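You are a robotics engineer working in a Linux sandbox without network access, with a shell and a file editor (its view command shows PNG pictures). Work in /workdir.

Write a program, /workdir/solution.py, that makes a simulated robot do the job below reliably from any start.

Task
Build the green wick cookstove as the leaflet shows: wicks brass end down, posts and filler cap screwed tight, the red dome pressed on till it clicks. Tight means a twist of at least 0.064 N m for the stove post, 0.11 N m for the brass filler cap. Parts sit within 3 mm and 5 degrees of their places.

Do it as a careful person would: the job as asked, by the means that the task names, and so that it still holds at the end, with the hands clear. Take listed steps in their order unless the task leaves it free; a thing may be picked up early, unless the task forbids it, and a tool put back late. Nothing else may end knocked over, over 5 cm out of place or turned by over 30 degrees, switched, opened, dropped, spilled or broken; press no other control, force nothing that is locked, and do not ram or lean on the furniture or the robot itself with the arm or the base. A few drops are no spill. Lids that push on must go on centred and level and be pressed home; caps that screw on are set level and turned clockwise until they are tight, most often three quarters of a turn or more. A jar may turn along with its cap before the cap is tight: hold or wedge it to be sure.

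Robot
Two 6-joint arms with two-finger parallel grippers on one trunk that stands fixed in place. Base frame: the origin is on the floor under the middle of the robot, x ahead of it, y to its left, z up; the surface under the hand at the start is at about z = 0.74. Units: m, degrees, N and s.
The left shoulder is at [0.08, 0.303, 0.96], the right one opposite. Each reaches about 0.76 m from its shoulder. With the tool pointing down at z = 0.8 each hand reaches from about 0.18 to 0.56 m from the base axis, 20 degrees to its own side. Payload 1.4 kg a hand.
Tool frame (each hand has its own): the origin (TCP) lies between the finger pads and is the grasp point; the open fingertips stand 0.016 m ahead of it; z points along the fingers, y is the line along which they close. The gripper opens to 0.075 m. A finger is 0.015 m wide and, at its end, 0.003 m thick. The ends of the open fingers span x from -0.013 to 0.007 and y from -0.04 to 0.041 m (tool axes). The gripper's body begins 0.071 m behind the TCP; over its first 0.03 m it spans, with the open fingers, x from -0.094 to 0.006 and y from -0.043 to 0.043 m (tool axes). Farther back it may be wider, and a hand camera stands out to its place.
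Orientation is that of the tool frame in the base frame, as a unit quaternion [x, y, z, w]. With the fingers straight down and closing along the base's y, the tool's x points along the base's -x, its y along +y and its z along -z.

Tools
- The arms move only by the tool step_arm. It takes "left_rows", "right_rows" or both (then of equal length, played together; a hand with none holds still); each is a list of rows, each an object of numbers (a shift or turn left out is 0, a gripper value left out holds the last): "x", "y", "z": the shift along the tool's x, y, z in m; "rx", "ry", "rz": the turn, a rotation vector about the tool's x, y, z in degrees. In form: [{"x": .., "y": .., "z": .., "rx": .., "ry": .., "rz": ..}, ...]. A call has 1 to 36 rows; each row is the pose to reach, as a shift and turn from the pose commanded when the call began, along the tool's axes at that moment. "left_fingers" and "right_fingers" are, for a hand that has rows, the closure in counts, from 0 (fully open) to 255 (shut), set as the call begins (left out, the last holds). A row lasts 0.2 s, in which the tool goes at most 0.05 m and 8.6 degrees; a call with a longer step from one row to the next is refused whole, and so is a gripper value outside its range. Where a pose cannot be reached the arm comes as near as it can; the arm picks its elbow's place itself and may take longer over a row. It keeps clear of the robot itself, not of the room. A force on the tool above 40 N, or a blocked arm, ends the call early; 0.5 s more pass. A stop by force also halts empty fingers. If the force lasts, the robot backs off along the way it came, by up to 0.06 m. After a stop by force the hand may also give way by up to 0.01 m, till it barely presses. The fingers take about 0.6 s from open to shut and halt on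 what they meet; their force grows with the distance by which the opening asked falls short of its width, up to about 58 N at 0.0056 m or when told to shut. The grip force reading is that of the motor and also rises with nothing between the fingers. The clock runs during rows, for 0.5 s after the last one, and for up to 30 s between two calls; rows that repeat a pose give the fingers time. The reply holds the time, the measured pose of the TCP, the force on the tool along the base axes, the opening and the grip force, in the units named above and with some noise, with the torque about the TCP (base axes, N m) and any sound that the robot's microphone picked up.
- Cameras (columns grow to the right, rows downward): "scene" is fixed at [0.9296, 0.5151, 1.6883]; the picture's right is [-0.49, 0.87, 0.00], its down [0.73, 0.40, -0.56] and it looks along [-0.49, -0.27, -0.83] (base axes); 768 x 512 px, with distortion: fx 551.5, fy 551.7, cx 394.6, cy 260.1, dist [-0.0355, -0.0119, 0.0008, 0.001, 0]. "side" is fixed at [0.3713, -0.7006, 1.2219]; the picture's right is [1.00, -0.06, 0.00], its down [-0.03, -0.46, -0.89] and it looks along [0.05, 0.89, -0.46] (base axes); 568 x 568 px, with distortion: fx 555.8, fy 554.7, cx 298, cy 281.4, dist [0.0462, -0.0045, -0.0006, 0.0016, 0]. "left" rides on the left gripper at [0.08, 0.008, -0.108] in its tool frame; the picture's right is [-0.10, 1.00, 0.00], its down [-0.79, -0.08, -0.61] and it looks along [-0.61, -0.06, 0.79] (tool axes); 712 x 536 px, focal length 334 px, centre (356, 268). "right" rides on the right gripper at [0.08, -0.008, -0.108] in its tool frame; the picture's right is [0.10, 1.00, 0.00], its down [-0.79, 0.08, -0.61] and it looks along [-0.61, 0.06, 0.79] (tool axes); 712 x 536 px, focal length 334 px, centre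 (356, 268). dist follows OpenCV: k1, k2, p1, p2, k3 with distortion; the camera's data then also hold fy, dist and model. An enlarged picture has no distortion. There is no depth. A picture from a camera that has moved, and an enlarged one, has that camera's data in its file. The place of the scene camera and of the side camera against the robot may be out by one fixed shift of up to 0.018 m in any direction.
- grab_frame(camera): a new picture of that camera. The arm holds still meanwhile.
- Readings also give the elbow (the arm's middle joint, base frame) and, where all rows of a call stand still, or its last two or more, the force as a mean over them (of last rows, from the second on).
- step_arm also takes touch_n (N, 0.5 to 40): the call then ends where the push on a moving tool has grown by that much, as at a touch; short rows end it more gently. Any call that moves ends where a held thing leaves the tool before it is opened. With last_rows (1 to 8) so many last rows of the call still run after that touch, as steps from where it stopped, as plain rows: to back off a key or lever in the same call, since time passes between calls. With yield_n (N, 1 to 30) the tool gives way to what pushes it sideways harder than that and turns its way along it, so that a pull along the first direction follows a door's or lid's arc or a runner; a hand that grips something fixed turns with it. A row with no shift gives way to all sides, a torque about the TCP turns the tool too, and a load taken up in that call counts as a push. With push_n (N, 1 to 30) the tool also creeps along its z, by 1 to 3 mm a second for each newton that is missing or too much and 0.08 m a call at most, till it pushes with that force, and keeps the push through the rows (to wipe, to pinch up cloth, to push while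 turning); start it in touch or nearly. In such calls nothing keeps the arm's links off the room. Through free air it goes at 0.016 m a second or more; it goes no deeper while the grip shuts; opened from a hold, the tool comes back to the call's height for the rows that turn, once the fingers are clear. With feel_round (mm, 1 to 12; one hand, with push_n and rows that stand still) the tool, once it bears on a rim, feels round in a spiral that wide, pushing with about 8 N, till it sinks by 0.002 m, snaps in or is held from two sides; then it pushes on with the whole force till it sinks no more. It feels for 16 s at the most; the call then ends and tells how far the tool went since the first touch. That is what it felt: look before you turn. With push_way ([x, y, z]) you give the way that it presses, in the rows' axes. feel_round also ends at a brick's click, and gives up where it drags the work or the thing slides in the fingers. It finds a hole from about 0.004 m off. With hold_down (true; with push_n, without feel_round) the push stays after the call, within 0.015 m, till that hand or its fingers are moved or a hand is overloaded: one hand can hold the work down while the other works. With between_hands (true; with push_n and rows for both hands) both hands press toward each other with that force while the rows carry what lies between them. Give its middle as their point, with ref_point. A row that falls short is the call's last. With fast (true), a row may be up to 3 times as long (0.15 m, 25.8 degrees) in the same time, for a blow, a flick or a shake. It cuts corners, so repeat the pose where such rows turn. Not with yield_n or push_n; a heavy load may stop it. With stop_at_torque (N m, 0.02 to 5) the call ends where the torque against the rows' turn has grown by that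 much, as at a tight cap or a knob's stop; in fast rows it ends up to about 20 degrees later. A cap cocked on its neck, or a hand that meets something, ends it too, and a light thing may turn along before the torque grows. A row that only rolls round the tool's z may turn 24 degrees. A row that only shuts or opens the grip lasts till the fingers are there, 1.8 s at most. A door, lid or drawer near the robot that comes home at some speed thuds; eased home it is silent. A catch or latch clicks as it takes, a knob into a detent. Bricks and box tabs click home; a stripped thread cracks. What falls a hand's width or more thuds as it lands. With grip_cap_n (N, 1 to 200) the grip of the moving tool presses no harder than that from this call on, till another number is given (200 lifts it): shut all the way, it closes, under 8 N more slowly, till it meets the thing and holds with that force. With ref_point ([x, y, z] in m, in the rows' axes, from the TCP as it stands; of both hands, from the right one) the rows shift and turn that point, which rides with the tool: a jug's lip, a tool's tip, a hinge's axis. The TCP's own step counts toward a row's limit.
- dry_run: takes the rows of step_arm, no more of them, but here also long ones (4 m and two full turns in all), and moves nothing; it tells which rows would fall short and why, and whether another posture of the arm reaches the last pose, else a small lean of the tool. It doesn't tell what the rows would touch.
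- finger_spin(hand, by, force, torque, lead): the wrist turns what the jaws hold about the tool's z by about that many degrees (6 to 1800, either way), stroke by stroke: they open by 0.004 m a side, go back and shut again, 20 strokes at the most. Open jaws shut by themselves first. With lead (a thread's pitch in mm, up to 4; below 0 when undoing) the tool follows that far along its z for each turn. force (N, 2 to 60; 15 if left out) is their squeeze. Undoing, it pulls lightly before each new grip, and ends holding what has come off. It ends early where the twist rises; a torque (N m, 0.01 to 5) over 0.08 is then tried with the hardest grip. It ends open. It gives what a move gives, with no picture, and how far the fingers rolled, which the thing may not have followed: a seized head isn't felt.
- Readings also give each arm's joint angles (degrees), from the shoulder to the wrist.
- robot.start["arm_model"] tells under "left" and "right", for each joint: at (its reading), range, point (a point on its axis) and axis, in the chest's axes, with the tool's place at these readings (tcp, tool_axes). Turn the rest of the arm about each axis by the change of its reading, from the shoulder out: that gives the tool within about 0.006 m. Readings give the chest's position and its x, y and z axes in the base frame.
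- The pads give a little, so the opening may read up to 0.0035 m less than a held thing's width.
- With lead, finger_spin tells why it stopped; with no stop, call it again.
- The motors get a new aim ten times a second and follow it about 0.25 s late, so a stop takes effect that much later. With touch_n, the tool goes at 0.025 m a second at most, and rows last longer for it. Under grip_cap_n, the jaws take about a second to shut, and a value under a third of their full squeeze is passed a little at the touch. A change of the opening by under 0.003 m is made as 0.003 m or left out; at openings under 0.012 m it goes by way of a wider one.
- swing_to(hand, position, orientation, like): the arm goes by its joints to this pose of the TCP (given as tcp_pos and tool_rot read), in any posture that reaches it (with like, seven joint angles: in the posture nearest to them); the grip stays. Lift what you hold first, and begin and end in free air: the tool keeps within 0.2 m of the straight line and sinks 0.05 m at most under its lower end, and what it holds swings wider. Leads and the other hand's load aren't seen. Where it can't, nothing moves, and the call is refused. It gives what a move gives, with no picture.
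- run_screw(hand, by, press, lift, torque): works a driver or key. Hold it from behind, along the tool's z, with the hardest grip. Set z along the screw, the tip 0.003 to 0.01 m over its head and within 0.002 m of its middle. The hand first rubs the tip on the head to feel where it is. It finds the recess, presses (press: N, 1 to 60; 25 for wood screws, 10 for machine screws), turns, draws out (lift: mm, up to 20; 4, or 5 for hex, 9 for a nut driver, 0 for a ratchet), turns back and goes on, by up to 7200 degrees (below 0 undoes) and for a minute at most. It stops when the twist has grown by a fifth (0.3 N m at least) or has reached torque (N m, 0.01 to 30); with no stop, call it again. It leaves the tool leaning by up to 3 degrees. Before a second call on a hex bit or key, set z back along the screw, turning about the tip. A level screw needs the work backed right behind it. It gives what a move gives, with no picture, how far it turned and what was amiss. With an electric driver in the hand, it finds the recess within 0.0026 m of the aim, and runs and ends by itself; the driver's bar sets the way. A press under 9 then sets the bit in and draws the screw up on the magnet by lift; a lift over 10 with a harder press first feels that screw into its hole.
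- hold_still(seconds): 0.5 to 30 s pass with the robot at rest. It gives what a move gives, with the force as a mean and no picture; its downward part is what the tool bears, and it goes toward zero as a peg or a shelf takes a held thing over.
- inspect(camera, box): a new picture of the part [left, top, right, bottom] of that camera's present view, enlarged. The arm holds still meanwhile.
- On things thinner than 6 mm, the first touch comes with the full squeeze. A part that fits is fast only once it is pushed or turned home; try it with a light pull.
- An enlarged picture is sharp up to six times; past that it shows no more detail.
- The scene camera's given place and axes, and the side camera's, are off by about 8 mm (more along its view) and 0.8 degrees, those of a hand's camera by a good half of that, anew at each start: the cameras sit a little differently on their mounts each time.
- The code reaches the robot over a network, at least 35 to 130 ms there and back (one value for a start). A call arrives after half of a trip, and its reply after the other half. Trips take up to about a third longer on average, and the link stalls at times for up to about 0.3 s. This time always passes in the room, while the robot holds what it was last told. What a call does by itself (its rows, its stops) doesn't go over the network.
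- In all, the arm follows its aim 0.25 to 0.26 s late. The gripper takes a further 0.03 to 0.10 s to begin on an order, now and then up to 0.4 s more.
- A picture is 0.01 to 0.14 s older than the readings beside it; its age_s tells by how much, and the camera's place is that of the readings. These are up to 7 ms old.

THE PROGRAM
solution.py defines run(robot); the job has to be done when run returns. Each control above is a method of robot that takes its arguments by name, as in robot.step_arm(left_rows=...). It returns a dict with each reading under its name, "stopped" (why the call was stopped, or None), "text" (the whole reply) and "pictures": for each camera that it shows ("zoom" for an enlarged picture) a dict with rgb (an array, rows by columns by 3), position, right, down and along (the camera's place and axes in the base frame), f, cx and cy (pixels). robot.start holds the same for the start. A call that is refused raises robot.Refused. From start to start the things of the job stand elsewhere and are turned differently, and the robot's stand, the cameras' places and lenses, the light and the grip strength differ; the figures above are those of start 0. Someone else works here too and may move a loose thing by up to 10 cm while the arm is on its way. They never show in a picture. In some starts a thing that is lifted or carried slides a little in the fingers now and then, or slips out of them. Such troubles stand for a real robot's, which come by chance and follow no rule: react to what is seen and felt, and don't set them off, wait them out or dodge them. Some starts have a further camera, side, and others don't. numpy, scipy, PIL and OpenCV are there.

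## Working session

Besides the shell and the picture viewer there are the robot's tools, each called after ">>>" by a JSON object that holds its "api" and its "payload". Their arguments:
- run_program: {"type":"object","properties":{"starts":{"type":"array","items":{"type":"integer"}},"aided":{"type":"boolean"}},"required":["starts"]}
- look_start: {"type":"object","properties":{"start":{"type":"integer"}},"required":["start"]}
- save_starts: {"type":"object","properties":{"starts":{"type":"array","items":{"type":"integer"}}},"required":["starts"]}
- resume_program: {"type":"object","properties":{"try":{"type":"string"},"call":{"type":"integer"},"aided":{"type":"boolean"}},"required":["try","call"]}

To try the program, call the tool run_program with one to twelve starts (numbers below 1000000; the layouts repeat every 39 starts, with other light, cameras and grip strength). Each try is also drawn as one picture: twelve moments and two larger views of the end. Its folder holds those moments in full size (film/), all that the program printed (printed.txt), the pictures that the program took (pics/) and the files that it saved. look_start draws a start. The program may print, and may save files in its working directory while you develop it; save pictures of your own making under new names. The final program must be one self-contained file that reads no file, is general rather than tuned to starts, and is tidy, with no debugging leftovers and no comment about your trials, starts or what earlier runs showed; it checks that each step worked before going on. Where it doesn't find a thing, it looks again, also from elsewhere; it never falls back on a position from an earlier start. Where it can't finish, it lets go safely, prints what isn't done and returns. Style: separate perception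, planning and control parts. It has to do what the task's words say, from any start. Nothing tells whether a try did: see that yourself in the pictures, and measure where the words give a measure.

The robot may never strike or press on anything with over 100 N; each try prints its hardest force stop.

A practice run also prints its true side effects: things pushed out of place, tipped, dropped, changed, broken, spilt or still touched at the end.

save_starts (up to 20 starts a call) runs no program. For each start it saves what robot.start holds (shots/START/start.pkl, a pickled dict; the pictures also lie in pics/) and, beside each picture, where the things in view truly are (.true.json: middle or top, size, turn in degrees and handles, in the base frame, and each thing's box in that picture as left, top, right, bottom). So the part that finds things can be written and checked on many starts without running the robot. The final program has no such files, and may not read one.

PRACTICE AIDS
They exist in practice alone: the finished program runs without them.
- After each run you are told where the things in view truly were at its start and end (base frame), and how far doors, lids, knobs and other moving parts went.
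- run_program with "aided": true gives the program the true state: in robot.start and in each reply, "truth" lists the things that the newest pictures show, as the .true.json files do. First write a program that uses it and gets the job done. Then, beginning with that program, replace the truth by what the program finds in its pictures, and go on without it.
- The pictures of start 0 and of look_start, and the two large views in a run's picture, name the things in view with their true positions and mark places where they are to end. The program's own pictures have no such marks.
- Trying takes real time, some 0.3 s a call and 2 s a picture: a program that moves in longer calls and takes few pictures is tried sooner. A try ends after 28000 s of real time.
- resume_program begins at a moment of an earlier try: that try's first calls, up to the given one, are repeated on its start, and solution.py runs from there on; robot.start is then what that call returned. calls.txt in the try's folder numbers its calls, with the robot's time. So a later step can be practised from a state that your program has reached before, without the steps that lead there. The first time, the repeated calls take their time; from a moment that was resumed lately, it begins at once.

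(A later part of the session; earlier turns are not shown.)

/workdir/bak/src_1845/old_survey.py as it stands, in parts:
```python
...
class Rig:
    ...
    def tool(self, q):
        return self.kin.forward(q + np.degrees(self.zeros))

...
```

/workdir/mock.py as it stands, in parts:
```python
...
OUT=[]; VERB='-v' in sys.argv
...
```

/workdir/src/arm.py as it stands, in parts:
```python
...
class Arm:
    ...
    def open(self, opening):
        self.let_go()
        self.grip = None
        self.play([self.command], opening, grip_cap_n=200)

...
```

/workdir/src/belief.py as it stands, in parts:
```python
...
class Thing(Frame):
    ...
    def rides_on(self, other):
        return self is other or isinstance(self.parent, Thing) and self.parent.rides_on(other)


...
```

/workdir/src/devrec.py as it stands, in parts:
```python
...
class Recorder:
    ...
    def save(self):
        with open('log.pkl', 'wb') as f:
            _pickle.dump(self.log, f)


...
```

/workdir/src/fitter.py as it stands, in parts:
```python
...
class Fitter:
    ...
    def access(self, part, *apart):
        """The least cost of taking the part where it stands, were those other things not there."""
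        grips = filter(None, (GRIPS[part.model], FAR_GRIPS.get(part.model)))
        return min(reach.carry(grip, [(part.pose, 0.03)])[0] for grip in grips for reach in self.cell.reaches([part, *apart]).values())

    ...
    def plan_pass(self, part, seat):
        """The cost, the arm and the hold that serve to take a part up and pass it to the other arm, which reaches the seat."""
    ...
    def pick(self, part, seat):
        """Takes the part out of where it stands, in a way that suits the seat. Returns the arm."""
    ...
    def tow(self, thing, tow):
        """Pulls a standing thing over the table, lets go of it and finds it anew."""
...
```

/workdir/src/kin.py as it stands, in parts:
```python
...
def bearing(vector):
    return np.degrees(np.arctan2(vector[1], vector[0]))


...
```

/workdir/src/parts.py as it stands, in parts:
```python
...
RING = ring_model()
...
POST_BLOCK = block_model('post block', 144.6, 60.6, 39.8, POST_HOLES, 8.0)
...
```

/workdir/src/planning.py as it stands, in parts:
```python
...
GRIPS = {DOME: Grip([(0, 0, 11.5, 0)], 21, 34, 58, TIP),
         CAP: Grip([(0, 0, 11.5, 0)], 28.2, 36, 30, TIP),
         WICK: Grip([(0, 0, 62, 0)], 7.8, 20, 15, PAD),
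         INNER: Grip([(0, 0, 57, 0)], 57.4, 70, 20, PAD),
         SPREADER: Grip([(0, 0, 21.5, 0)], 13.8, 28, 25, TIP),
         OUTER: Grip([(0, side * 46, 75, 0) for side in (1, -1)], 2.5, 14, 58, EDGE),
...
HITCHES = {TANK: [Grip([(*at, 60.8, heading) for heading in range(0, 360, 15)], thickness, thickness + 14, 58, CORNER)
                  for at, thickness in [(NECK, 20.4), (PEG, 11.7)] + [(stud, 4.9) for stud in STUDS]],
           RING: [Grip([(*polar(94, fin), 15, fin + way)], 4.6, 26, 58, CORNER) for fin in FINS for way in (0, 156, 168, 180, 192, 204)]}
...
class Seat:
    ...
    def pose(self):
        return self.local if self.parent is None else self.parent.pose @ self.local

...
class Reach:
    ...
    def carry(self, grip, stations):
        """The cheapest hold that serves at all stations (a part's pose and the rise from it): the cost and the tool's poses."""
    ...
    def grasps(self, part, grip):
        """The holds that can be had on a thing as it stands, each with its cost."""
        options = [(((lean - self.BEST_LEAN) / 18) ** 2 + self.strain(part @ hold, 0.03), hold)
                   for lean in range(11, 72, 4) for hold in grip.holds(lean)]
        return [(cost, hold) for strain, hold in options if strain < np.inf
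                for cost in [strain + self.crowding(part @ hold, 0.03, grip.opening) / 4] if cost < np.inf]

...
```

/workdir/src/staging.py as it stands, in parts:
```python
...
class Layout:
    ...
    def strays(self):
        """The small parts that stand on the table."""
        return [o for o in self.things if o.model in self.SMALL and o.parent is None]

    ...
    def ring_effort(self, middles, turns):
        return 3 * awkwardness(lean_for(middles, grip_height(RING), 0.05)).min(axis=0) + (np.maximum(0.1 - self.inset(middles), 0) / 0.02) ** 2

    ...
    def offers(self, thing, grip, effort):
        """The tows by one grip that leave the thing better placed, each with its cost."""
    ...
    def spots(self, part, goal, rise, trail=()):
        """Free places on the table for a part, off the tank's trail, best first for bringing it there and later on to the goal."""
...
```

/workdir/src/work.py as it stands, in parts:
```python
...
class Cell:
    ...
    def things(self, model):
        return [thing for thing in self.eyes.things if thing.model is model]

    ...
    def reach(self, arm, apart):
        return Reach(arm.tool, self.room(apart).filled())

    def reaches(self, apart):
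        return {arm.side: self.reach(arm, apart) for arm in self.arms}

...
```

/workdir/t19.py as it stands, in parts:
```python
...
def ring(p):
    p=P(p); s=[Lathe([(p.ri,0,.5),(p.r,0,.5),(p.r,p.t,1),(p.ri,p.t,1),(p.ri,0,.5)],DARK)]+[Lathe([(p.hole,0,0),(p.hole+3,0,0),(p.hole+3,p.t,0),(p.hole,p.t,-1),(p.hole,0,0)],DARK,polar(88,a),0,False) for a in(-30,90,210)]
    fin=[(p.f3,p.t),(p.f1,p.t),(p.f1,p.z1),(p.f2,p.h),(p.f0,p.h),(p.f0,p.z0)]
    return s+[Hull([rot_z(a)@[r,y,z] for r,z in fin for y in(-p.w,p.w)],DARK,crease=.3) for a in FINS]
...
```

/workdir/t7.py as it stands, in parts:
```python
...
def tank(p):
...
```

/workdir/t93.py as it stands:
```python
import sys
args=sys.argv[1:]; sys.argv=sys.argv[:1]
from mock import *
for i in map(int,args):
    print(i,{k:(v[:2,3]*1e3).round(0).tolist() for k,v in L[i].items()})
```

View /workdir/runs/046_start541/film.png

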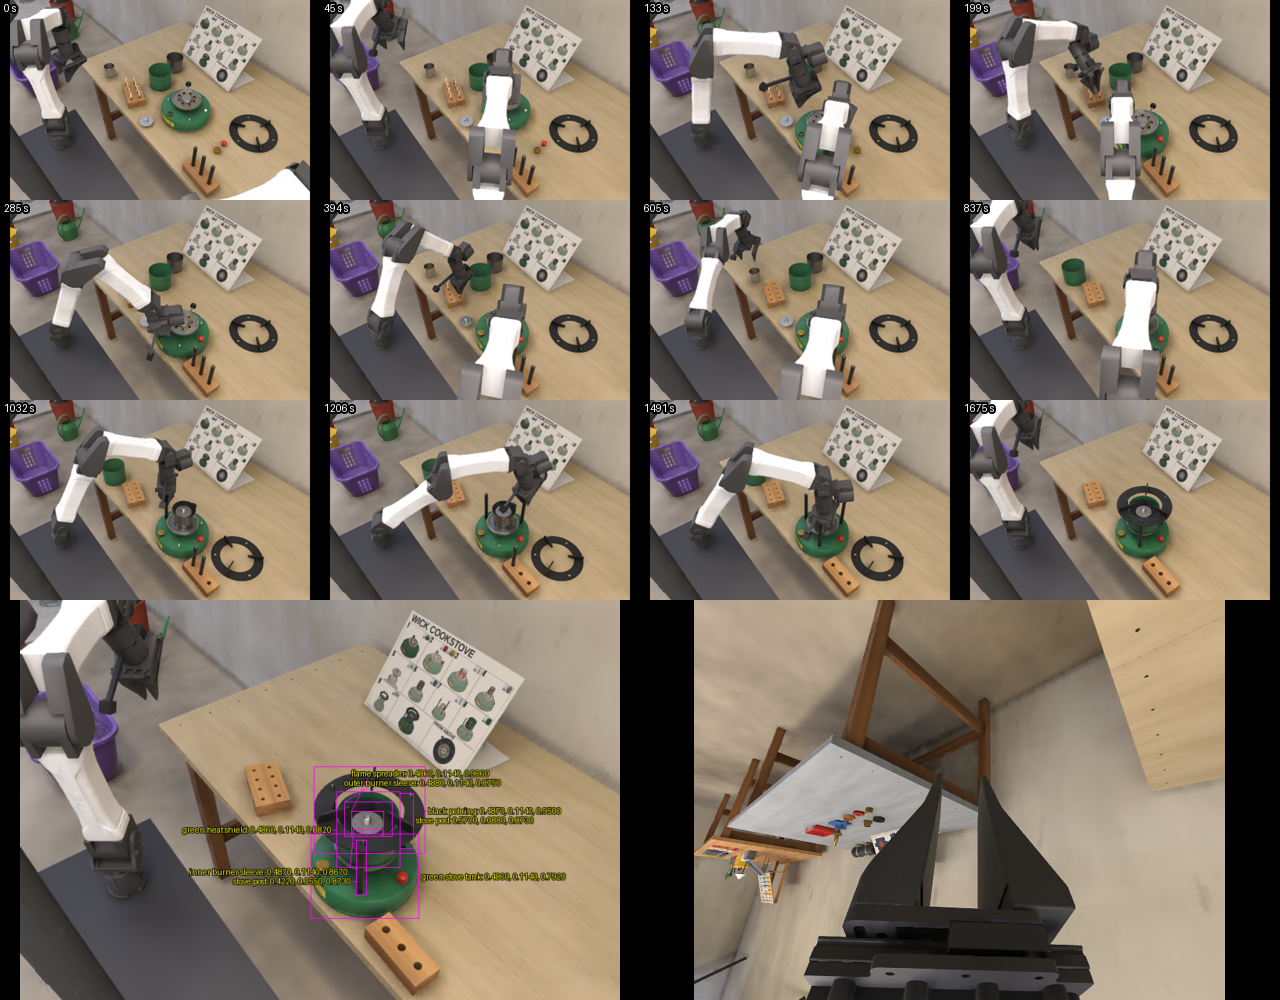

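View /workdir/runs/046_start830/film.png

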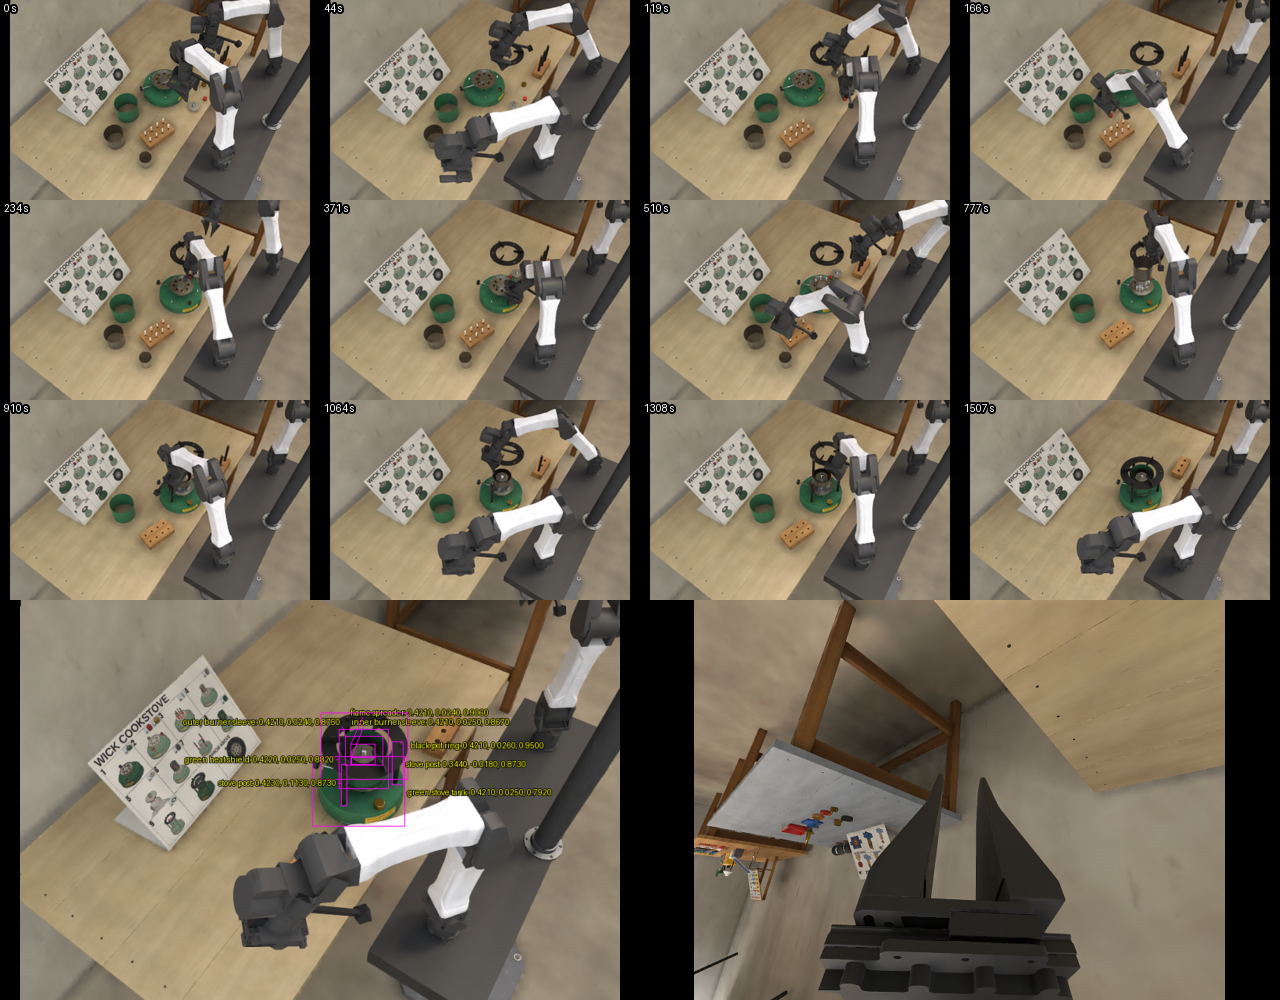

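```bash
cd /tmp; ls mv_4[3-9]*.txt | wc -l; for i in $(seq 430 490); do if [ -s mv_$i.txt ] && ! grep -q "done 18" mv_$i.txt; then cut -c1-200 mv_$i.txt; fi; done; grep -h ARMS mv_4*.txt
```

```text
61
Stopped because no arm can take the pot ring to its place. Not done: pot ring
MOVED post block (458 -91)->(523 -151) at part 13
443 (14) done 17 tank 527 100 132 in 102 tow t27t19  stage dcsps lean doL24/L24 caL20/L36 wi32 iL28 spL28 oL56/L32 poL44/R56/R24/L20/R24 shL52/L40 twist 54/25 44/50 14/120 19/120 calls 975 pics 308 14
      6 x HIT left -3.1 [0.603 0.366 0.74 ]
      1 x TROUBLE moved
      12 x TROUBLE no arm can take the pot ring to its place
      1 x TROUBLE ANEW
```

```bash
cd /workdir && export OMP_NUM_THREADS=1 OPENBLAS_NUM_THREADS=1; python t93.py 14; cat > t94.py <<'E'
import sys
seed=sys.argv[1]; sys.argv=['x',seed]
exec(open('mv.py').read())
c=j.cell; f=j.fitter; ring=c.things(RING)[0]; seat=j.seats[RING][0]
print('ring',ring.pose[:2,3],bearing(ring.pose[:3,0]),'tank',c.tank.pose[:2,3])
print('access',f.access(ring), 'w/o block',f.access(ring,*c.things(POST_BLOCK)),'w/o tank',f.access(ring,*[o for o in c.eyes.things if o.rides_on(c.tank)]))
for a in c.arms:
    r=c.reach(a,[ring]); print(a.side,'take',r.carry(GRIPS[RING],[(ring.pose,.03)])[0],'put',r.carry(GRIPS[RING],[(seat.pose,seat.rise)])[0], a.tool.shift*1e3)
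    for g in HITCHES[RING]:
        gs=c.reaches(c.layout.strays())[a.side].grasps(ring.pose,g)
        if gs: print('  hitch',a.side,np.round(g.spots[0]),len(gs),round(min(x[0] for x in gs),1),len(list(c.layout.offers(ring,g,c.layout.ring_effort))))
print(c.layout.tow(c.tank,c.reaches), c.layout.tow(ring,c.reaches))
print([o for o in OUT if o[0]=='TOW'])
print('effort',c.layout.ring_effort(ring.pose[None,:2,3],np.zeros(1)), 'pass', f.plan_pass(ring,seat)[0])
E
(python t94.py 443 > /tmp/a443.txt 2>&1 &) ; python t94.py 328 > /tmp/a328.txt 2>&1; sleep 8; cut -c1-400 /tmp/a443.txt /tmp/a328.txt
```

```text
14 {'tank': [653.0, 199.0], 'inner sleeve': [472.0, 587.0], 'outer sleeve': [657.0, 635.0], 'heat shield': [701.0, 434.0], 'flame spreader': [470.0, 278.0], 'pot ring': [680.0, -126.0], 'wick block': [525.0, 426.0], 'post block': [458.0, -91.0], 'red dome': [498.0, 178.0], 'filler cap': [496.0, 36.0]}
Stopped because no arm can take the pot ring to its place. Not done: pot ring
MOVED tank (521 55)->(603 94) at part 5
328 (16) done 17 tank 516 17 -151 in 78 tow t27t31t51  stage sdcp lean spL24/L28 doR20/R36 caL20/L24 wi36 iL28 oL44 poR20/L28/R32/R20 shL40 twist 39/115 39/120 39/110 14/120 calls 827 pics 272 1216s cpu 90
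      1 x TROUBLE moved
      1 x TROUBLE the wick cannot be put down as it is held
      12 x TROUBLE no arm can take the pot ring to its place
      1 x TROUBLE ANEW
ring [ 0.696 -0.186] 112.0 tank [0.516 0.017]
access inf w/o block inf w/o tank 6.29532496107494
left take inf put 1.0005511246213161 [-6.449  1.47  -0.986]
right take inf put 1.0496592932034865 [-4.794 -6.329  1.184]
None None
[('TOW', 'tank', 'left', array([  0., -92.]), 27, [(array([0.664, 0.087]), -89), (array([0.521, 0.055]), -77)]), ('TOW', 'tank', 'left', array([ 76., -44.]), 31, [(array([0.603, 0.094]), -84), (array([0.529, 0.064]), -115)]), ('TOW', 'tank', 'right', array([ 0., 88.]), 51, [(array([0.529, 0.064]), -115), (array([0.516, 0.017]), -151)])]
effort [10.972] pass inf
```

```bash
sleep 15; cut -c1-400 /tmp/a443.txt
```

```text
Stopped because no arm can take the pot ring to its place. Not done: pot ring
MOVED post block (458 -91)->(523 -151) at part 13
443 (14) done 17 tank 527 100 132 in 102 tow t27t19  stage dcsps lean doL24/L24 caL20/L36 wi32 iL28 spL28 oL56/L32 poL44/R56/R24/L20/R24 shL52/L40 twist 54/25 44/50 14/120 19/120 calls 975 pics 308 1478s cpu 102
      6 x HIT left -3.1 [0.603 0.366 0.74 ]
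      1 x TROUBLE moved
      12 x TROUBLE no arm can take the pot ring to its place
      1 x TROUBLE ANEW
ring [ 0.68  -0.126] -119.0 tank [0.527 0.1  ]
access 6.499967372368905 w/o block 6.442594049623992 w/o tank 3.6346922357847102
left take inf put 0.24887118453944815 [-18.644   3.588   0.773]
right take 6.499967372368905 put 13.92433232172846 [17.577  6.403 -2.472]
  hitch right [ -0. -94.  15. 450.] 1 4.3 0
  hitch right [ -0. -94.  15. 462.] 5 1.5 0
  hitch right [ -0. -94.  15. 474.] 5 1.0 0
None None
[('TOW', 'tank', 'left', array([ 0., 88.]), 27, [(array([0.653, 0.199]), 93), (array([0.522, 0.107]), 125)]), ('TOW', 'tank', 'left', array([ 0., 88.]), 19, [(array([0.522, 0.107]), 125), (array([0.527, 0.1  ]), 132)])]
effort [10.539] pass inf
```

```bash
cd /workdir && python build.py && cmp solution.py bak/solution_1850.py && echo same; head -40 solution.py; grep -n -i -E "debug|open\(|pickle|truth|start [0-9]|trial|TODO|layout [0-9]|runs?/|print\(" solution.py | grep -v "arm.open\|def open\|self.open" ; grep -n "^ *#" solution.py; grep -n "FALLEN_MARKS" solution.py
```

```text
2739 solution.py
same
"""Builds the wick cookstove as its leaflet shows, with two arms, their hand cameras and the cameras in the room.

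The file has four parts:
  geometry    poses, the arm's kinematics and the shapes of all things
  perception  fits those shapes to the edges in the pictures and keeps a Kalman filter over things, arms and cameras
  planning    chooses grips, routes and places, and where to tow the tank so that the arms reach all of it
  control     moves the arms, fits one part after another and checks each of them

Lengths are in metres and angles in degrees, unless a comment says mm.
"""
import cv2
import itertools
import numpy as np
from contextlib import suppress
from copy import copy
from functools import cached_property, lru_cache
from scipy.linalg import block_diag
from scipy.spatial import ConvexHull
from scipy.spatial.transform import Rotation


# Geometry -------------------------------------------------------------------------------------------------------------

MM = 1e-3
UP = np.array([0.0, 0.0, 1.0])
CAMERA, CAMERA_PITCH = np.array([0.0798, 0.0, -0.1077]), 37.73


def unit(v):
    v = np.asarray(v, float)
    return v / np.linalg.norm(v)


def rot(vector):
    """Rotation matrix of a rotation vector in radians."""
    x, y, z = vector
    angle = np.sqrt(x * x + y * y + z * z)
    k = np.array([[0.0, -z, y], [z, 0.0, -x], [-y, x, 0.0]])
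    if angle < 1e-9:
        return np.eye(3) + k
1183:        trials = {drop: [self.fit(view, thing, drop=drop) for view in views] for drop in np.arange(0, 0.03, 0.007)}
1184:        gain = lambda drop: np.nansum([fit.ends - first.ends for fit, first in zip(trials[drop], trials[0]) if fit.good and first.count > 20])
1185:        drop = max(trials, key=gain)
2734:            print(f'Stopped because {trouble}. Not done:', ', '.join(model.name for model in self.to_do()))
22:# Geometry -------------------------------------------------------------------------------------------------------------
186:# How the colour (r, g, b) steps when going from outside a thing's outline into it.
461:# What stands in the blocks, where, and with how much play (mm).
613:# Perception -----------------------------------------------------------------------------------------------------------
961:# Colours go by brightness, redness and blueness against the table's, all as logarithms.
991:# The marks of parts that lie on their sides, and the heights (mm) of the tops that a dropped part may land on.
1282:# Planning -------------------------------------------------------------------------------------------------------------
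1419:# Grips by the very tips of the fingers, which reach a little farther. They only serve to bring a part nearer.
1421:# The ring's grip from outside, which leaves its other fins free for the other hand.
1423:# How far from its foot (mm) a fallen part may be taken.
1425:# The spots by which heavy or far things are towed over the table.
1474:# For each part in the leaflet's order: its places on the tank, their height, and rest, depth, rise and play of its seats.
1484:# For the parts that are screwed on: the twist that counts as tight (N m) and about how far they turn till then (degrees).
1793:# Control --------------------------------------------------------------------------------------------------------------
992:FALLEN_MARKS = {DOME: MARKS[DOME], CAP: MARKS[CAP],
1256:            for likeness, base in propose(view, FALLEN_MARKS[model], low, high, 12, level * MM):
2129:        if thing.model in FALLEN_MARKS:
```

```bash
cd /workdir && cat src/arm.py src/finding.py
```

```text
from staging import *


class Trouble(Exception):
    """A step cannot be done as things stand."""


class Arm:
    """Moves one arm. Poses are where the tool truly is, as far as that is known, unless they are called commands."""
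    OPEN = 0.075
    STIFFNESS = np.array([300.0, 240.0, 200.0, 35.0, 14.0, 9.0])

    def __init__(self, robot, side, belief):
        self.robot, self.side, self.belief, self.kin = robot, side, belief, Kinematics(side)
        self.mount, self.lens = self.kin.camera_mount(), Picture(robot.start['pictures'][side])
        start = self.lens.given @ inv(self.mount)
        hanging = pose(start[:3, 3], tool_axes(0, 0))
        self.command = hanging if np.linalg.norm(offset(start, hanging)) < np.radians(1.5) else start
        self.tool = Tool(self.kin, self.kin.inverse(start)[0])
        belief.enrol(self.tool, self.tool.covariance())
        self.camera = belief.enrol(Frame(self.mount, self.tool), spread(4.5, 0.4))
        self.load = self.grip = self.watching = None
        self.rested, self.clicked = True, False
        self.take(robot.start)

    def take(self, reply):
        value = lambda name: reply[f'{self.side}_{name}']
        self.reads(pose(value('tcp_pos'), self.kin.forward(self.kin.from_readings(value('joint angles')))[:3, :3]))
        self.width, self.force, self.torque = value('grip_width'), np.array(value('wrist_force')), np.array(value('ft_torque'))
        self.stopped, self.text = reply.get('stopped'), reply.get('text', '')
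        self.clicked = self.clicked or 'snap' in self.text or 'click' in self.text

    def reads(self, t):
        self.read = t
        self.belief.moved(self.tool, self.kin.inverse(t)[0])

    @property
    def pose(self):
        return self.tool.pose

    def mover(self, width=None, load=None):
        return Mover(self.tool, self.width if width is None else width, load)

    def as_read(self, t):
        """The pose that the readings give when the tool truly is at t."""
        return self.kin.forward(self.tool.reading(t))

    def play(self, commands, opening=None, **options):
        """One call that takes the tool through these commands. Tells whether it ran to its end."""
        steps = [offset(self.command, t) * [1, 1, 1, *np.degrees([1, 1, 1])] for t in commands]
        options[f'{self.side}_rows'] = [dict(zip(('x', 'y', 'z', 'rx', 'ry', 'rz'), map(float, step))) for step in steps]
        if opening is not None:
            options[f'{self.side}_fingers'] = int(round(255 * (1 - min(opening, self.OPEN) / self.OPEN)))
        try:
            self.take(self.robot.step_arm(**options))
        except self.robot.Refused as refusal:
            raise Trouble(f'the {self.side} arm refused a move ({refusal})')
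        whole = not self.stopped and 'out of reach' not in self.text
        self.rested = len(commands) > 3 and all(np.allclose(t, commands[-1]) for t in commands[-4:])
        self.command = commands[-1] if whole else self.read
        if self.load is not None and not self.holds():
            raise Trouble(f'the {self.load.model.name} slipped out of the fingers')
        return whole

    def holds(self):
        """Whether the fingers stand as far apart as they should in their grip. On a thin wall they may read as shut."""
        return self.grip.thickness - 0.0042 < self.width < self.grip.thickness + 0.0035 and 'left the tool' not in self.text

    def follow(self, commands, pace=0.046, swing=8.2, rest=0, opening=None, **options):
        """Goes along the commands in rows of at most that many metres and degrees, and slowly where the joints' errors change."""
        stops = [self.command] + list(commands)
        steps = [offset(a, b) for a, b in zip(stops, stops[1:])]
        drifts = np.abs(np.diff([self.tool.drift(self.kin.inverse(t)[0]) for t in stops], axis=0)).max(axis=1)
        marks = np.cumsum([0] + [max(np.linalg.norm(step[:3]) / pace, np.degrees(np.linalg.norm(step[3:])) / swing, drift, 1e-6)
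                                 for step, drift in zip(steps, drifts)])
        count = int(np.ceil(marks[-1]))
        places = np.interp(marks[-1] * np.arange(1, count + 1) / count, marks, np.arange(len(stops)))
        rows = [blend(stops[k], stops[k + 1], place - k) for place in places for k in [min(int(place), len(steps) - 1)]] + stops[-1:] * rest
        return all(self.play(rows[k:k + 36], opening, **options) for k in range(0, len(rows), 36))

    def go(self, *targets, **options):
        return self.follow([self.as_read(t) for t in targets], **options)

    def shift(self, a, b):
        """The command that moves the joints as they differ between poses a and b."""
        return self.kin.forward(self.kin.inverse(self.command)[0] + self.tool.reading(b) - self.tool.reading(a))

    def creep(self, aim, target, pace=0.004, **options):
        """Goes on from the last aim to the target and makes up most of what it fell short by."""
        start = blend(aim, self.pose, 0.65)
        return self.follow([self.shift(start, blend(start, target, share)) for share in (0.25, 0.5, 0.75, 1)], pace, **options)

    def descend(self, drop, *plumbs, pace=0.006):
        """Goes down by drop and meanwhile most of the way to each of the plumbs, which are poses at the present height."""
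        now = self.pose
        stops = [blend(now, plumb, 0.65) for plumb in plumbs]
        return self.follow([self.shift(now, raised(t, -drop * (k + 1) / len(stops))) for k, t in enumerate(stops)], pace)

    def lift(self, height, pace=0.01):
        """Goes straight up by that much, or as far as the arm reaches."""
        return self.creep(self.pose, self.mover().column(self.pose, self.pose[2, 3] + height + 0.003), pace)

    def settle(self, target, point=(0, 0, 0), within=0.5 * MM, tries=8):
        """Works the tool against the joints' friction till that point of it is where the target has it."""
        for _ in range(tries):
            miss = apply(target, point) - apply(self.pose, point)
            if np.hypot(*miss[:2]) < within and abs(miss[2]) < 2 * within:
                return True
            self.play([blend(self.command, self.shift(self.pose, target), 0.8)])
        return False

    def loaded(self, t, point, force):
        """The command under which the tool, held at t, puts that force on a point in the base frame."""
        points, axes, _ = self.kin.frames(self.kin.inverse(t)[0])
        return self.kin.forward(self.tool.reading(t) + np.degrees(np.cross(axes, point - points) @ force / self.STIFFNESS))

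    def shut(self, grip, harder=1.0):
        """Takes that grip. Tells whether the fingers met what they should."""
        self.grip = grip
        self.play([self.command] * 4, 0.0, grip_cap_n=grip.force * harder)
        return self.holds()

    def let_go(self):
        """Takes the load to stay where it is."""
        if self.load is not None and self.load.parent is self.tool:
            self.belief.attach(self.load, None)
        self.load = None

    def open(self, opening):
        self.let_go()
        self.grip = None
        self.play([self.command], opening, grip_cap_n=200)

    def picture(self, box=None):
        """The hand camera's picture. A stretched arm is first given time to come to rest."""
        if not self.rested and self.tool.q[2] < 50:
            self.play([self.command] * 4)
        picture = take_picture(self.robot, self.side, box)
        self.reads(picture.given @ inv(self.mount))
        return picture
from belief import *

CELL = 2 * MM


def ramp(value, low, high):
    return np.clip((value - low) / (high - low), 0, 1)


def circle(radius, count=48):
    """Points round a circle (mm), each with the direction of its normal (degrees)."""
    return [(*polar(radius, a), a) for a in np.arange(count) * 360 / count]


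def sides(length, width):
    return [(x, side * width / 2, 90) for x in np.linspace(-0.45, 0.45, 14) * length for side in (-1, 1)]


def rectangle(length, width):
    return sides(length, width) + [(side * length / 2, y, 0) for y in np.linspace(-0.4, 0.4, 8) * width for side in (-1, 1)]


# Colours go by brightness, redness and blueness against the table's, all as logarithms.
COLOURS = {'green': lambda l, r, b: ramp(-r, 0.2, 0.4),
           'red': lambda l, r, b: ramp(r, 0.35, 0.6) * ramp(b, -0.1, 0.05),
           'brass': lambda l, r, b: ramp(-b, 0.1, 0.4) * ramp(r, -0.25, -0.1),
           'wood': lambda l, r, b: ramp(r, 0.07, 0.17) * ramp(-b, -0.1, 0.0),
           'black': lambda l, r, b: ramp(b - l, 0.3, 0.8) * ramp(r, -0.4, -0.25),
           'white': lambda l, r, b: ramp(b, 0.03, 0.15) * ramp(l, -0.4, -0.1),
           'steel': lambda l, r, b: ramp(b, 0.03, 0.15) * ramp(r, -0.35, -0.22) * ramp(l, -0.8, -0.5),
           'dull': lambda l, r, b: ramp(-l, 0.0, 0.35) * ramp(r, -0.3, -0.15) * ramp(-b, -0.25, -0.15),
           'table': lambda l, r, b: ramp(-np.hypot(r, b), -0.16, -0.08) * ramp(-abs(l), -0.7, -0.4)}


class Mark:
    """What gives a thing away from above: a level outline at some height (mm), the table round it and its colours inside."""

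    def __init__(self, height, outline, around, turns=(0,), **patches):
        self.height, self.outline, self.around, self.turns = height * MM, np.array(outline, float), np.array(around, float), turns
        self.patches = {colour: np.array(points, float) for colour, points in patches.items()}


MARKS = {TANK: Mark(52, circle(111), circle(135), green=circle(100)),
         SHIELD: Mark(95, circle(59.4), circle(72), green=circle(55)),
         OUTER: Mark(80, circle(46.2), circle(58), dull=circle(41)),
         INNER: Mark(65, circle(28.7), circle(40), dull=circle(24)),
         SPREADER: Mark(9.5, circle(31), circle(40), steel=circle(23)),
         CAP: Mark(13, circle(14.1, 24), circle(26, 24), brass=circle(10, 12)),
         DOME: Mark(13, circle(10.5, 24), circle(24, 24), red=circle(5, 8)),
         RING: Mark(3, circle(105) + circle(68, 32), circle(118) + circle(40), black=circle(75) + circle(97)),
         WICK_BLOCK: Mark(35.8, rectangle(150, 84), rectangle(180, 114), range(0, 180, 4), wood=rectangle(134, 68)),
         POST_BLOCK: Mark(39.8, rectangle(144.6, 60.6), rectangle(175, 91), range(0, 180, 4), wood=rectangle(129, 45))}
# The marks of parts that lie on their sides, and the heights (mm) of the tops that a dropped part may land on.
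FALLEN_MARKS = {DOME: MARKS[DOME], CAP: MARKS[CAP],
                WICK: Mark(3.9, sides(70, 7.6), sides(70, 24), range(0, 360, 6),
                           white=[(x, 0, 0) for x in range(9, 34, 4)], brass=[(x, 0, 0) for x in range(-31, 0, 4)]),
                POST: Mark(7, sides(150, 14), sides(150, 36), range(0, 180, 3), black=sides(145, 4))}
LEVELS = (0, WICK_BLOCK.height / MM, POST_BLOCK.height / MM, 56, 101)


class View:
    """A picture with the camera's pose in the base frame and the bodies, in the camera's axes, that ride in front of it."""

    def __init__(self, picture, camera, screens=(), frame=None):
        self.picture, self.camera, self.screens, self.frame = picture, camera, list(screens), frame
        self.mask = np.ones(picture.rgb.shape[:2], np.float32)
        for solids, t in self.screens:
            for corners in (apply(t, s.corners) for s in solids if isinstance(s, Hull)):
                cv2.fillConvexPoly(self.mask, cv2.convexHull(np.clip(picture.pixels(corners), -3e4, 3e4).astype(np.int32)), 0.0)

    def look_down(self, xs, ys, height):
        """The picture laid onto a level plane, and where it shows that plane."""
        x, y = np.meshgrid(xs, ys)
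        points = apply(inv(self.camera), np.stack([x, y, np.full_like(x, TABLE + height)], axis=-1))
        pixels = self.picture.pixels(points)
        seen = self.picture.inside(pixels) * (points[..., 2] > 0.03) * self.picture.sample(pixels, self.mask)
        return self.picture.sample(pixels), seen.astype(np.float32)

    @cached_property
    def table_colour(self):
        image, seen = self.look_down(np.arange(0.3, 0.85, 0.005), np.arange(-0.45, 0.7, 0.005), 0)
        logs = np.log(image[seen > 0.5] + 8)
        hue = np.c_[logs[:, 0] - logs[:, 1], logs[:, 2] - logs[:, 1]]
        weight = (hue[:, 0] > -0.05) * (hue[:, 0] < 0.35) * (hue[:, 1] < -0.12) * ramp(logs[:, 1], 4.0, 4.5) + 1e-6
        middle = np.array([0.12, -0.3])
        for width in (0.15, 0.08, 0.05, 0.04):
            near = weight * np.exp(-0.5 * np.sum((hue - middle) ** 2, axis=1) / width ** 2) + 1e-12
            middle = near @ hue / near.sum()
        return near @ logs / near.sum()

    def colour(self, name, rgb):
        logs = np.log(rgb + 8) - self.table_colour
        return COLOURS[name](logs.mean(axis=-1), logs[..., 0] - logs[..., 1], logs[..., 2] - logs[..., 1]).astype(np.float32)


def propose(view, mark, low, high, keep=5, level=0.0):
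    """The likeliest places (likeness, pose) of a thing on the table, or on a top at that level, between the corners low and high."""
    pad = int(np.abs(mark.around[:, :2]).max() * 1.45 * MM / CELL)
    xs, ys = (np.arange(a - pad * CELL, b + pad * CELL, CELL) for a, b in zip(low, high))
    image, seen = view.look_down(xs, ys, level + mark.height)
    logs = np.log(image + 12)
    slope_x, slope_y = (cv2.Sobel(logs, cv2.CV_32F, *order, scale=1 / 8) for order in ((1, 0), (0, 1)))
    steps = []
    for a in np.radians(np.arange(0, 180, 15)):
        across, along = (np.linalg.norm(u * slope_x + v * slope_y, axis=2) for u, v in ((np.cos(a), np.sin(a)), (-np.sin(a), np.cos(a))))
        size = np.maximum(across - along, 0).astype(np.float32)
        steps.append(cv2.dilate(size / (size + 0.06) * seen, np.ones((3, 3))) + 0.25 * (1 - seen))
    colours = {name: view.colour(name, image) * seen + 0.3 * (1 - seen) for name in (*mark.patches, 'table')}

    def gather(points, turn, layer):
        cells = np.round(points[:, :2] @ rot_z(turn)[:2, :2].T * MM / CELL).astype(int) + pad
        rows, columns = len(ys) - 2 * pad, len(xs) - 2 * pad
        return sum(layer(normal + turn)[j:j + rows, i:i + columns] for (i, j), normal in zip(cells, points[:, 2])) / len(points)

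    best, best_turn = 0, 0
    for turn in mark.turns:
        likeness = gather(mark.outline, turn, lambda a: steps[round(a / 15) % 12])
        likeness *= 0.6 if level else 0.15 + np.minimum(gather(mark.around, turn, lambda a: colours['table']), 0.55)
        for name, points in mark.patches.items():
            likeness *= 0.15 + gather(points, turn, lambda a: colours[name])
        best, best_turn = np.maximum(best, likeness), np.where(likeness > best, turn, best_turn)
    peaks = np.argwhere(best == cv2.dilate(best, np.ones((13, 13))))
    peaks = peaks[np.argsort(-best[tuple(peaks.T)])[:keep]]
    return [(best[j, i], pose([xs[i + pad], ys[j + pad], TABLE + level], rot_z(best_turn[j, i]))) for j, i in peaks]
```

```bash
cd /workdir && sed -i 's/\btrials\b/lowered/g' src/eyes.py && grep -n "lowered" src/eyes.py && python build.py && python lint.py && diff bak/solution_1850.py solution.py; cp solution.py bak/solution_final.py
```

```text
121:        lowered = {drop: [self.fit(view, thing, drop=drop) for view in views] for drop in np.arange(0, 0.03, 0.007)}
122:        gain = lambda drop: np.nansum([fit.ends - first.ends for fit, first in zip(lowered[drop], lowered[0]) if fit.good and first.count > 20])
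123:        drop = max(lowered, key=gain)
125:            debug('SLID', thing.model.name, np.array([gain(drop) for drop in lowered]))
2739 solution.py
unused in edges {'eye'}
unused in hides {'eye'}
unused in ring_effort {'turns'}
2740 lines; >140: 17 >150: 0
[]
1183,1185c1183,1185
<         trials = {drop: [self.fit(view, thing, drop=drop) for view in views] for drop in np.arange(0, 0.03, 0.007)}
<         gain = lambda drop: np.nansum([fit.ends - first.ends for fit, first in zip(trials[drop], trials[0]) if fit.good and first.count > 20])
<         drop = max(trials, key=gain)
---
>         lowered = {drop: [self.fit(view, thing, drop=drop) for view in views] for drop in np.arange(0, 0.03, 0.007)}
>         gain = lambda drop: np.nansum([fit.ends - first.ends for fit, first in zip(lowered[drop], lowered[0]) if fit.good and first.count > 20])
>         drop = max(lowered, key=gain)
```

>>> {"api": "run_program", "payload": {"starts": [622,1346]}}

```text
start 622: the program ran to its end; ended at 1540 s after 1175 calls; force stops 0; side effects: none; picture: runs/047_start622/film.png
truly, at the start (base frame, m): green stove tank middle [0.509, 0.107, 0.792], turned -76.0 degrees; stove wick middle [0.377, 0.444, 0.783], turned -87.0 degrees; stove wick middle [0.379, 0.408, 0.783], turned -87.0 degrees; stove wick middle [0.381, 0.372, 0.783], turned -87.0 degrees; stove wick middle [0.383, 0.336, 0.783], turned -87.0 degrees; stove wick middle [0.417, 0.446, 0.783], turned -87.0 degrees; stove wick middle [0.419, 0.41, 0.783], turned -87.0 degrees; stove wick middle [0.421, 0.374, 0.783], turned -87.0 degrees; stove wick middle [0.423, 0.338, 0.783], turned -87.0 degrees; inner burner sleeve middle [0.332, 0.522, 0.772], turned 24.0 degrees; outer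 burner sleeve middle [0.54, 0.581, 0.78], turned -19.0 degrees; green heat shield middle [0.624, 0.351, 0.787], turned -92.0 degrees; flame spreader middle [0.313, 0.253, 0.754], turned -7.0 degrees; black pot ring middle [0.542, -0.2, 0.752], turned -53.0 degrees; stove post middle [0.317, -0.053, 0.826], turned -94.0 degrees; stove post middle [0.314, -0.097, 0.826], turned -94.0 degrees
truly, at the end (base frame, m): green stove tank middle [0.445, 0.066, 0.792], turned -62.0 degrees; stove wick middle [0.468, 0.094, 0.83], turned -162.0 degrees; stove wick middle [0.449, 0.029, 0.83], turned -143.0 degrees; stove wick middle [0.482, 0.07, 0.83], turned -123.0 degrees; stove wick middle [0.473, 0.042, 0.83], turned -122.0 degrees; stove wick middle [0.416, 0.09, 0.83], turned -152.0 degrees; stove wick middle [0.407, 0.063, 0.83], turned -143.0 degrees; stove wick middle [0.441, 0.102, 0.83], turned -133.0 degrees; stove wick middle [0.421, 0.038, 0.83], turned -122.0 degrees; inner burner sleeve middle [0.444, 0.066, 0.867], turned -44.0 degrees; outer burner sleeve middle [0.444, 0.066, 0.875], turned -88.0 degrees; green heat shield middle [0.445, 0.067, 0.882], turned -129.0 degrees; flame spreader middle [0.445, 0.067, 0.906], turned -19.0 degrees; black pot ring middle [0.446, 0.067, 0.95], turned -62.0 degrees; stove post middle [0.441, -0.022, 0.873], turned -95.0 degrees; stove post middle [0.37, 0.113, 0.873], turned -62.0 degrees

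start 1346: the program ran to its end; ended at 1641 s after 1232 calls; force stops 0; side effects: none; picture: runs/047_start1346/film.png
truly, at the start (base frame, m): green stove tank middle [0.547, 0.013, 0.792], turned -10.0 degrees; stove wick middle [0.39, 0.319, 0.783], turned -87.0 degrees; stove wick middle [0.392, 0.283, 0.783], turned -87.0 degrees; stove wick middle [0.393, 0.247, 0.783], turned -87.0 degrees; stove wick middle [0.395, 0.211, 0.783], turned -87.0 degrees; stove wick middle [0.43, 0.321, 0.783], turned -87.0 degrees; stove wick middle [0.432, 0.285, 0.783], turned -87.0 degrees; stove wick middle [0.433, 0.249, 0.783], turned -87.0 degrees; stove wick middle [0.435, 0.213, 0.783], turned -87.0 degrees; inner burner sleeve middle [0.336, 0.524, 0.772], turned -159.0 degrees; outer burner sleeve middle [0.474, 0.501, 0.78], turned -143.0 degrees; green heat shield middle [0.586, 0.238, 0.787], turned 17.0 degrees; flame spreader middle [0.348, 0.139, 0.754], turned -88.0 degrees; black pot ring middle [0.631, -0.3, 0.752], turned -150.0 degrees; stove post middle [0.316, -0.18, 0.826], turned -87.0 degrees; stove post middle [0.319, -0.225, 0.826], turned -87.0 degrees
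truly, at the end (base frame, m): green stove tank middle [0.424, -0.023, 0.792], turned -11.0 degrees; stove wick middle [0.455, -0.044, 0.83], turned -135.0 degrees; stove wick middle [0.431, -0.06, 0.83], turned -121.0 degrees; stove wick middle [0.461, -0.016, 0.83], turned -111.0 degrees; stove wick middle [0.404, -0.055, 0.83], turned -122.0 degrees; stove wick middle [0.445, 0.007, 0.83], turned -131.0 degrees; stove wick middle [0.388, -0.031, 0.83], turned -141.0 degrees; stove wick middle [0.417, 0.013, 0.83], turned -111.0 degrees; stove wick middle [0.394, -0.003, 0.83], turned -102.0 degrees; inner burner sleeve middle [0.423, -0.023, 0.867], turned 120.0 degrees; outer burner sleeve middle [0.424, -0.024, 0.875], turned 142.0 degrees; green heat shield middle [0.425, -0.023, 0.882], turned -46.0 degrees; flame spreader middle [0.424, -0.024, 0.906], turned -99.0 degrees; black pot ring middle [0.424, -0.024, 0.95], turned -131.0 degrees; stove post middle [0.341, -0.052, 0.873], turned -71.0 degrees; stove post middle [0.49, -0.081, 0.873], turned -71.0 degrees
```

```bash
cd /workdir; for r in runs/047_*; do echo "== $r"; cat $r/printed.txt; ls $r; ls $r/pics | wc -l; ls $r/pics | tail -8; grep -n -i -E "click|snap|thud|crack|left the tool" $r/calls.txt | head; tail -5 $r/calls.txt | cut -c1-200; done
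```

```text
== runs/047_start1346
calls.txt
film
film.png
pics
printed.txt
solution.py
658
993_zoom.json
993_zoom.png
994_zoom.json
994_zoom.png
998_zoom.json
998_zoom.png
999_zoom.json
999_zoom.png
1228 1633.0 s step_arm
1229 1633.0 s grab_frame
1230 1633.1 s inspect
1231 1637.2 s step_arm
1232 1640.8 s step_arm
== runs/047_start622
calls.txt
film
film.png
pics
printed.txt
solution.py
602
972_zoom.json
972_zoom.png
980_zoom.json
980_zoom.png
987_zoom.json
987_zoom.png
994_zoom.json
994_zoom.png
1171 1532.2 s step_arm
1172 1532.3 s inspect
1173 1532.4 s inspect
1174 1536.1 s step_arm
1175 1540.0 s step_arm
```

View /workdir/runs/047_start622/film.png

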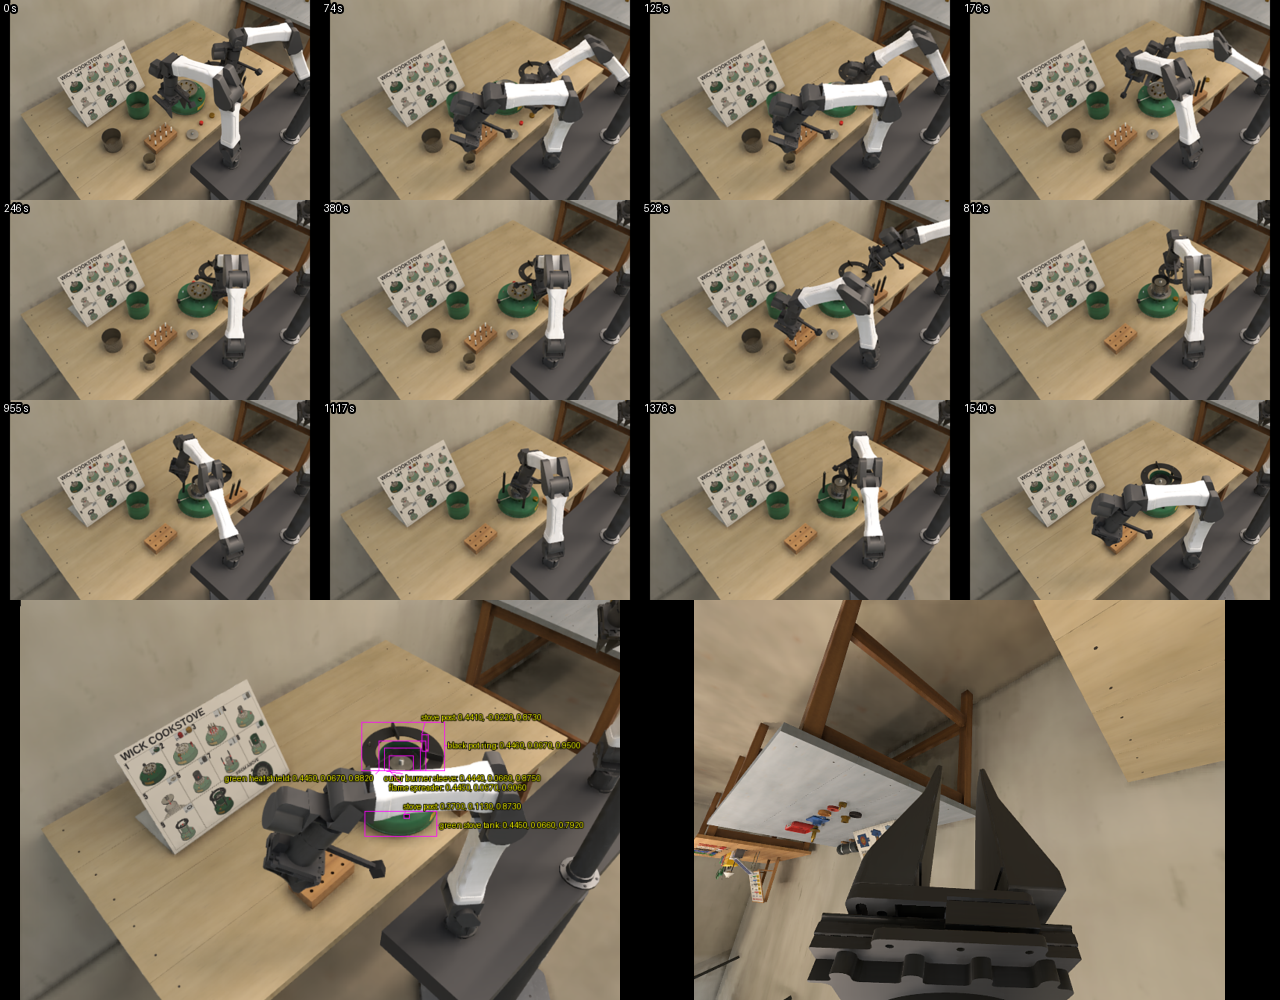

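View /workdir/runs/047_start1346/film.png

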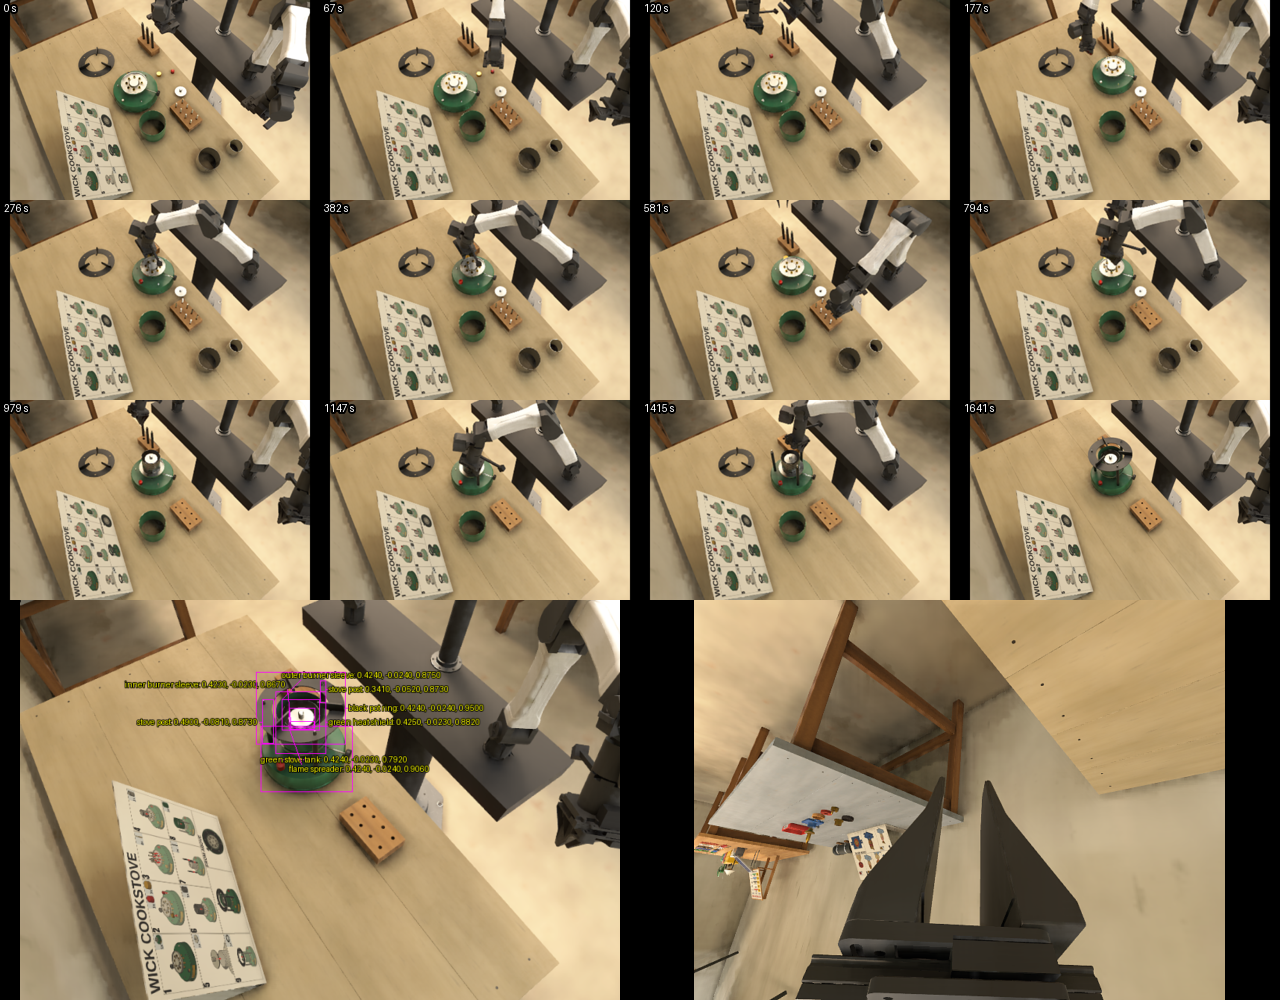

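```bash
cd /workdir && python - <<'E'
import glob,os,re
from PIL import Image,ImageDraw
rows=[]
for r in ('runs/047_start622','runs/047_start1346'):
    fs=sorted(glob.glob(r+'/pics/*.png'),key=lambda f:int(os.path.basename(f).split('_')[0]))
    n=len(fs); pick=[fs[i] for i in (n-22,n-17,n-16,n-8,n-7,n-6,n-2,n-1)]
    rows+= [pick[:4],pick[4:]]
W,H=480,361
m=Image.new('RGB',(W*4,H*4))
for j,row in enumerate(rows):
    for i,f in enumerate(row):
        im=Image.open(f).convert('RGB').resize((W,H)); ImageDraw.Draw(im).text((4,4),f[9:],fill=(255,255,0)); m.paste(im,(i*W,j*H))
m.save('v/end047.png')
E
```

```text
(no output)
```

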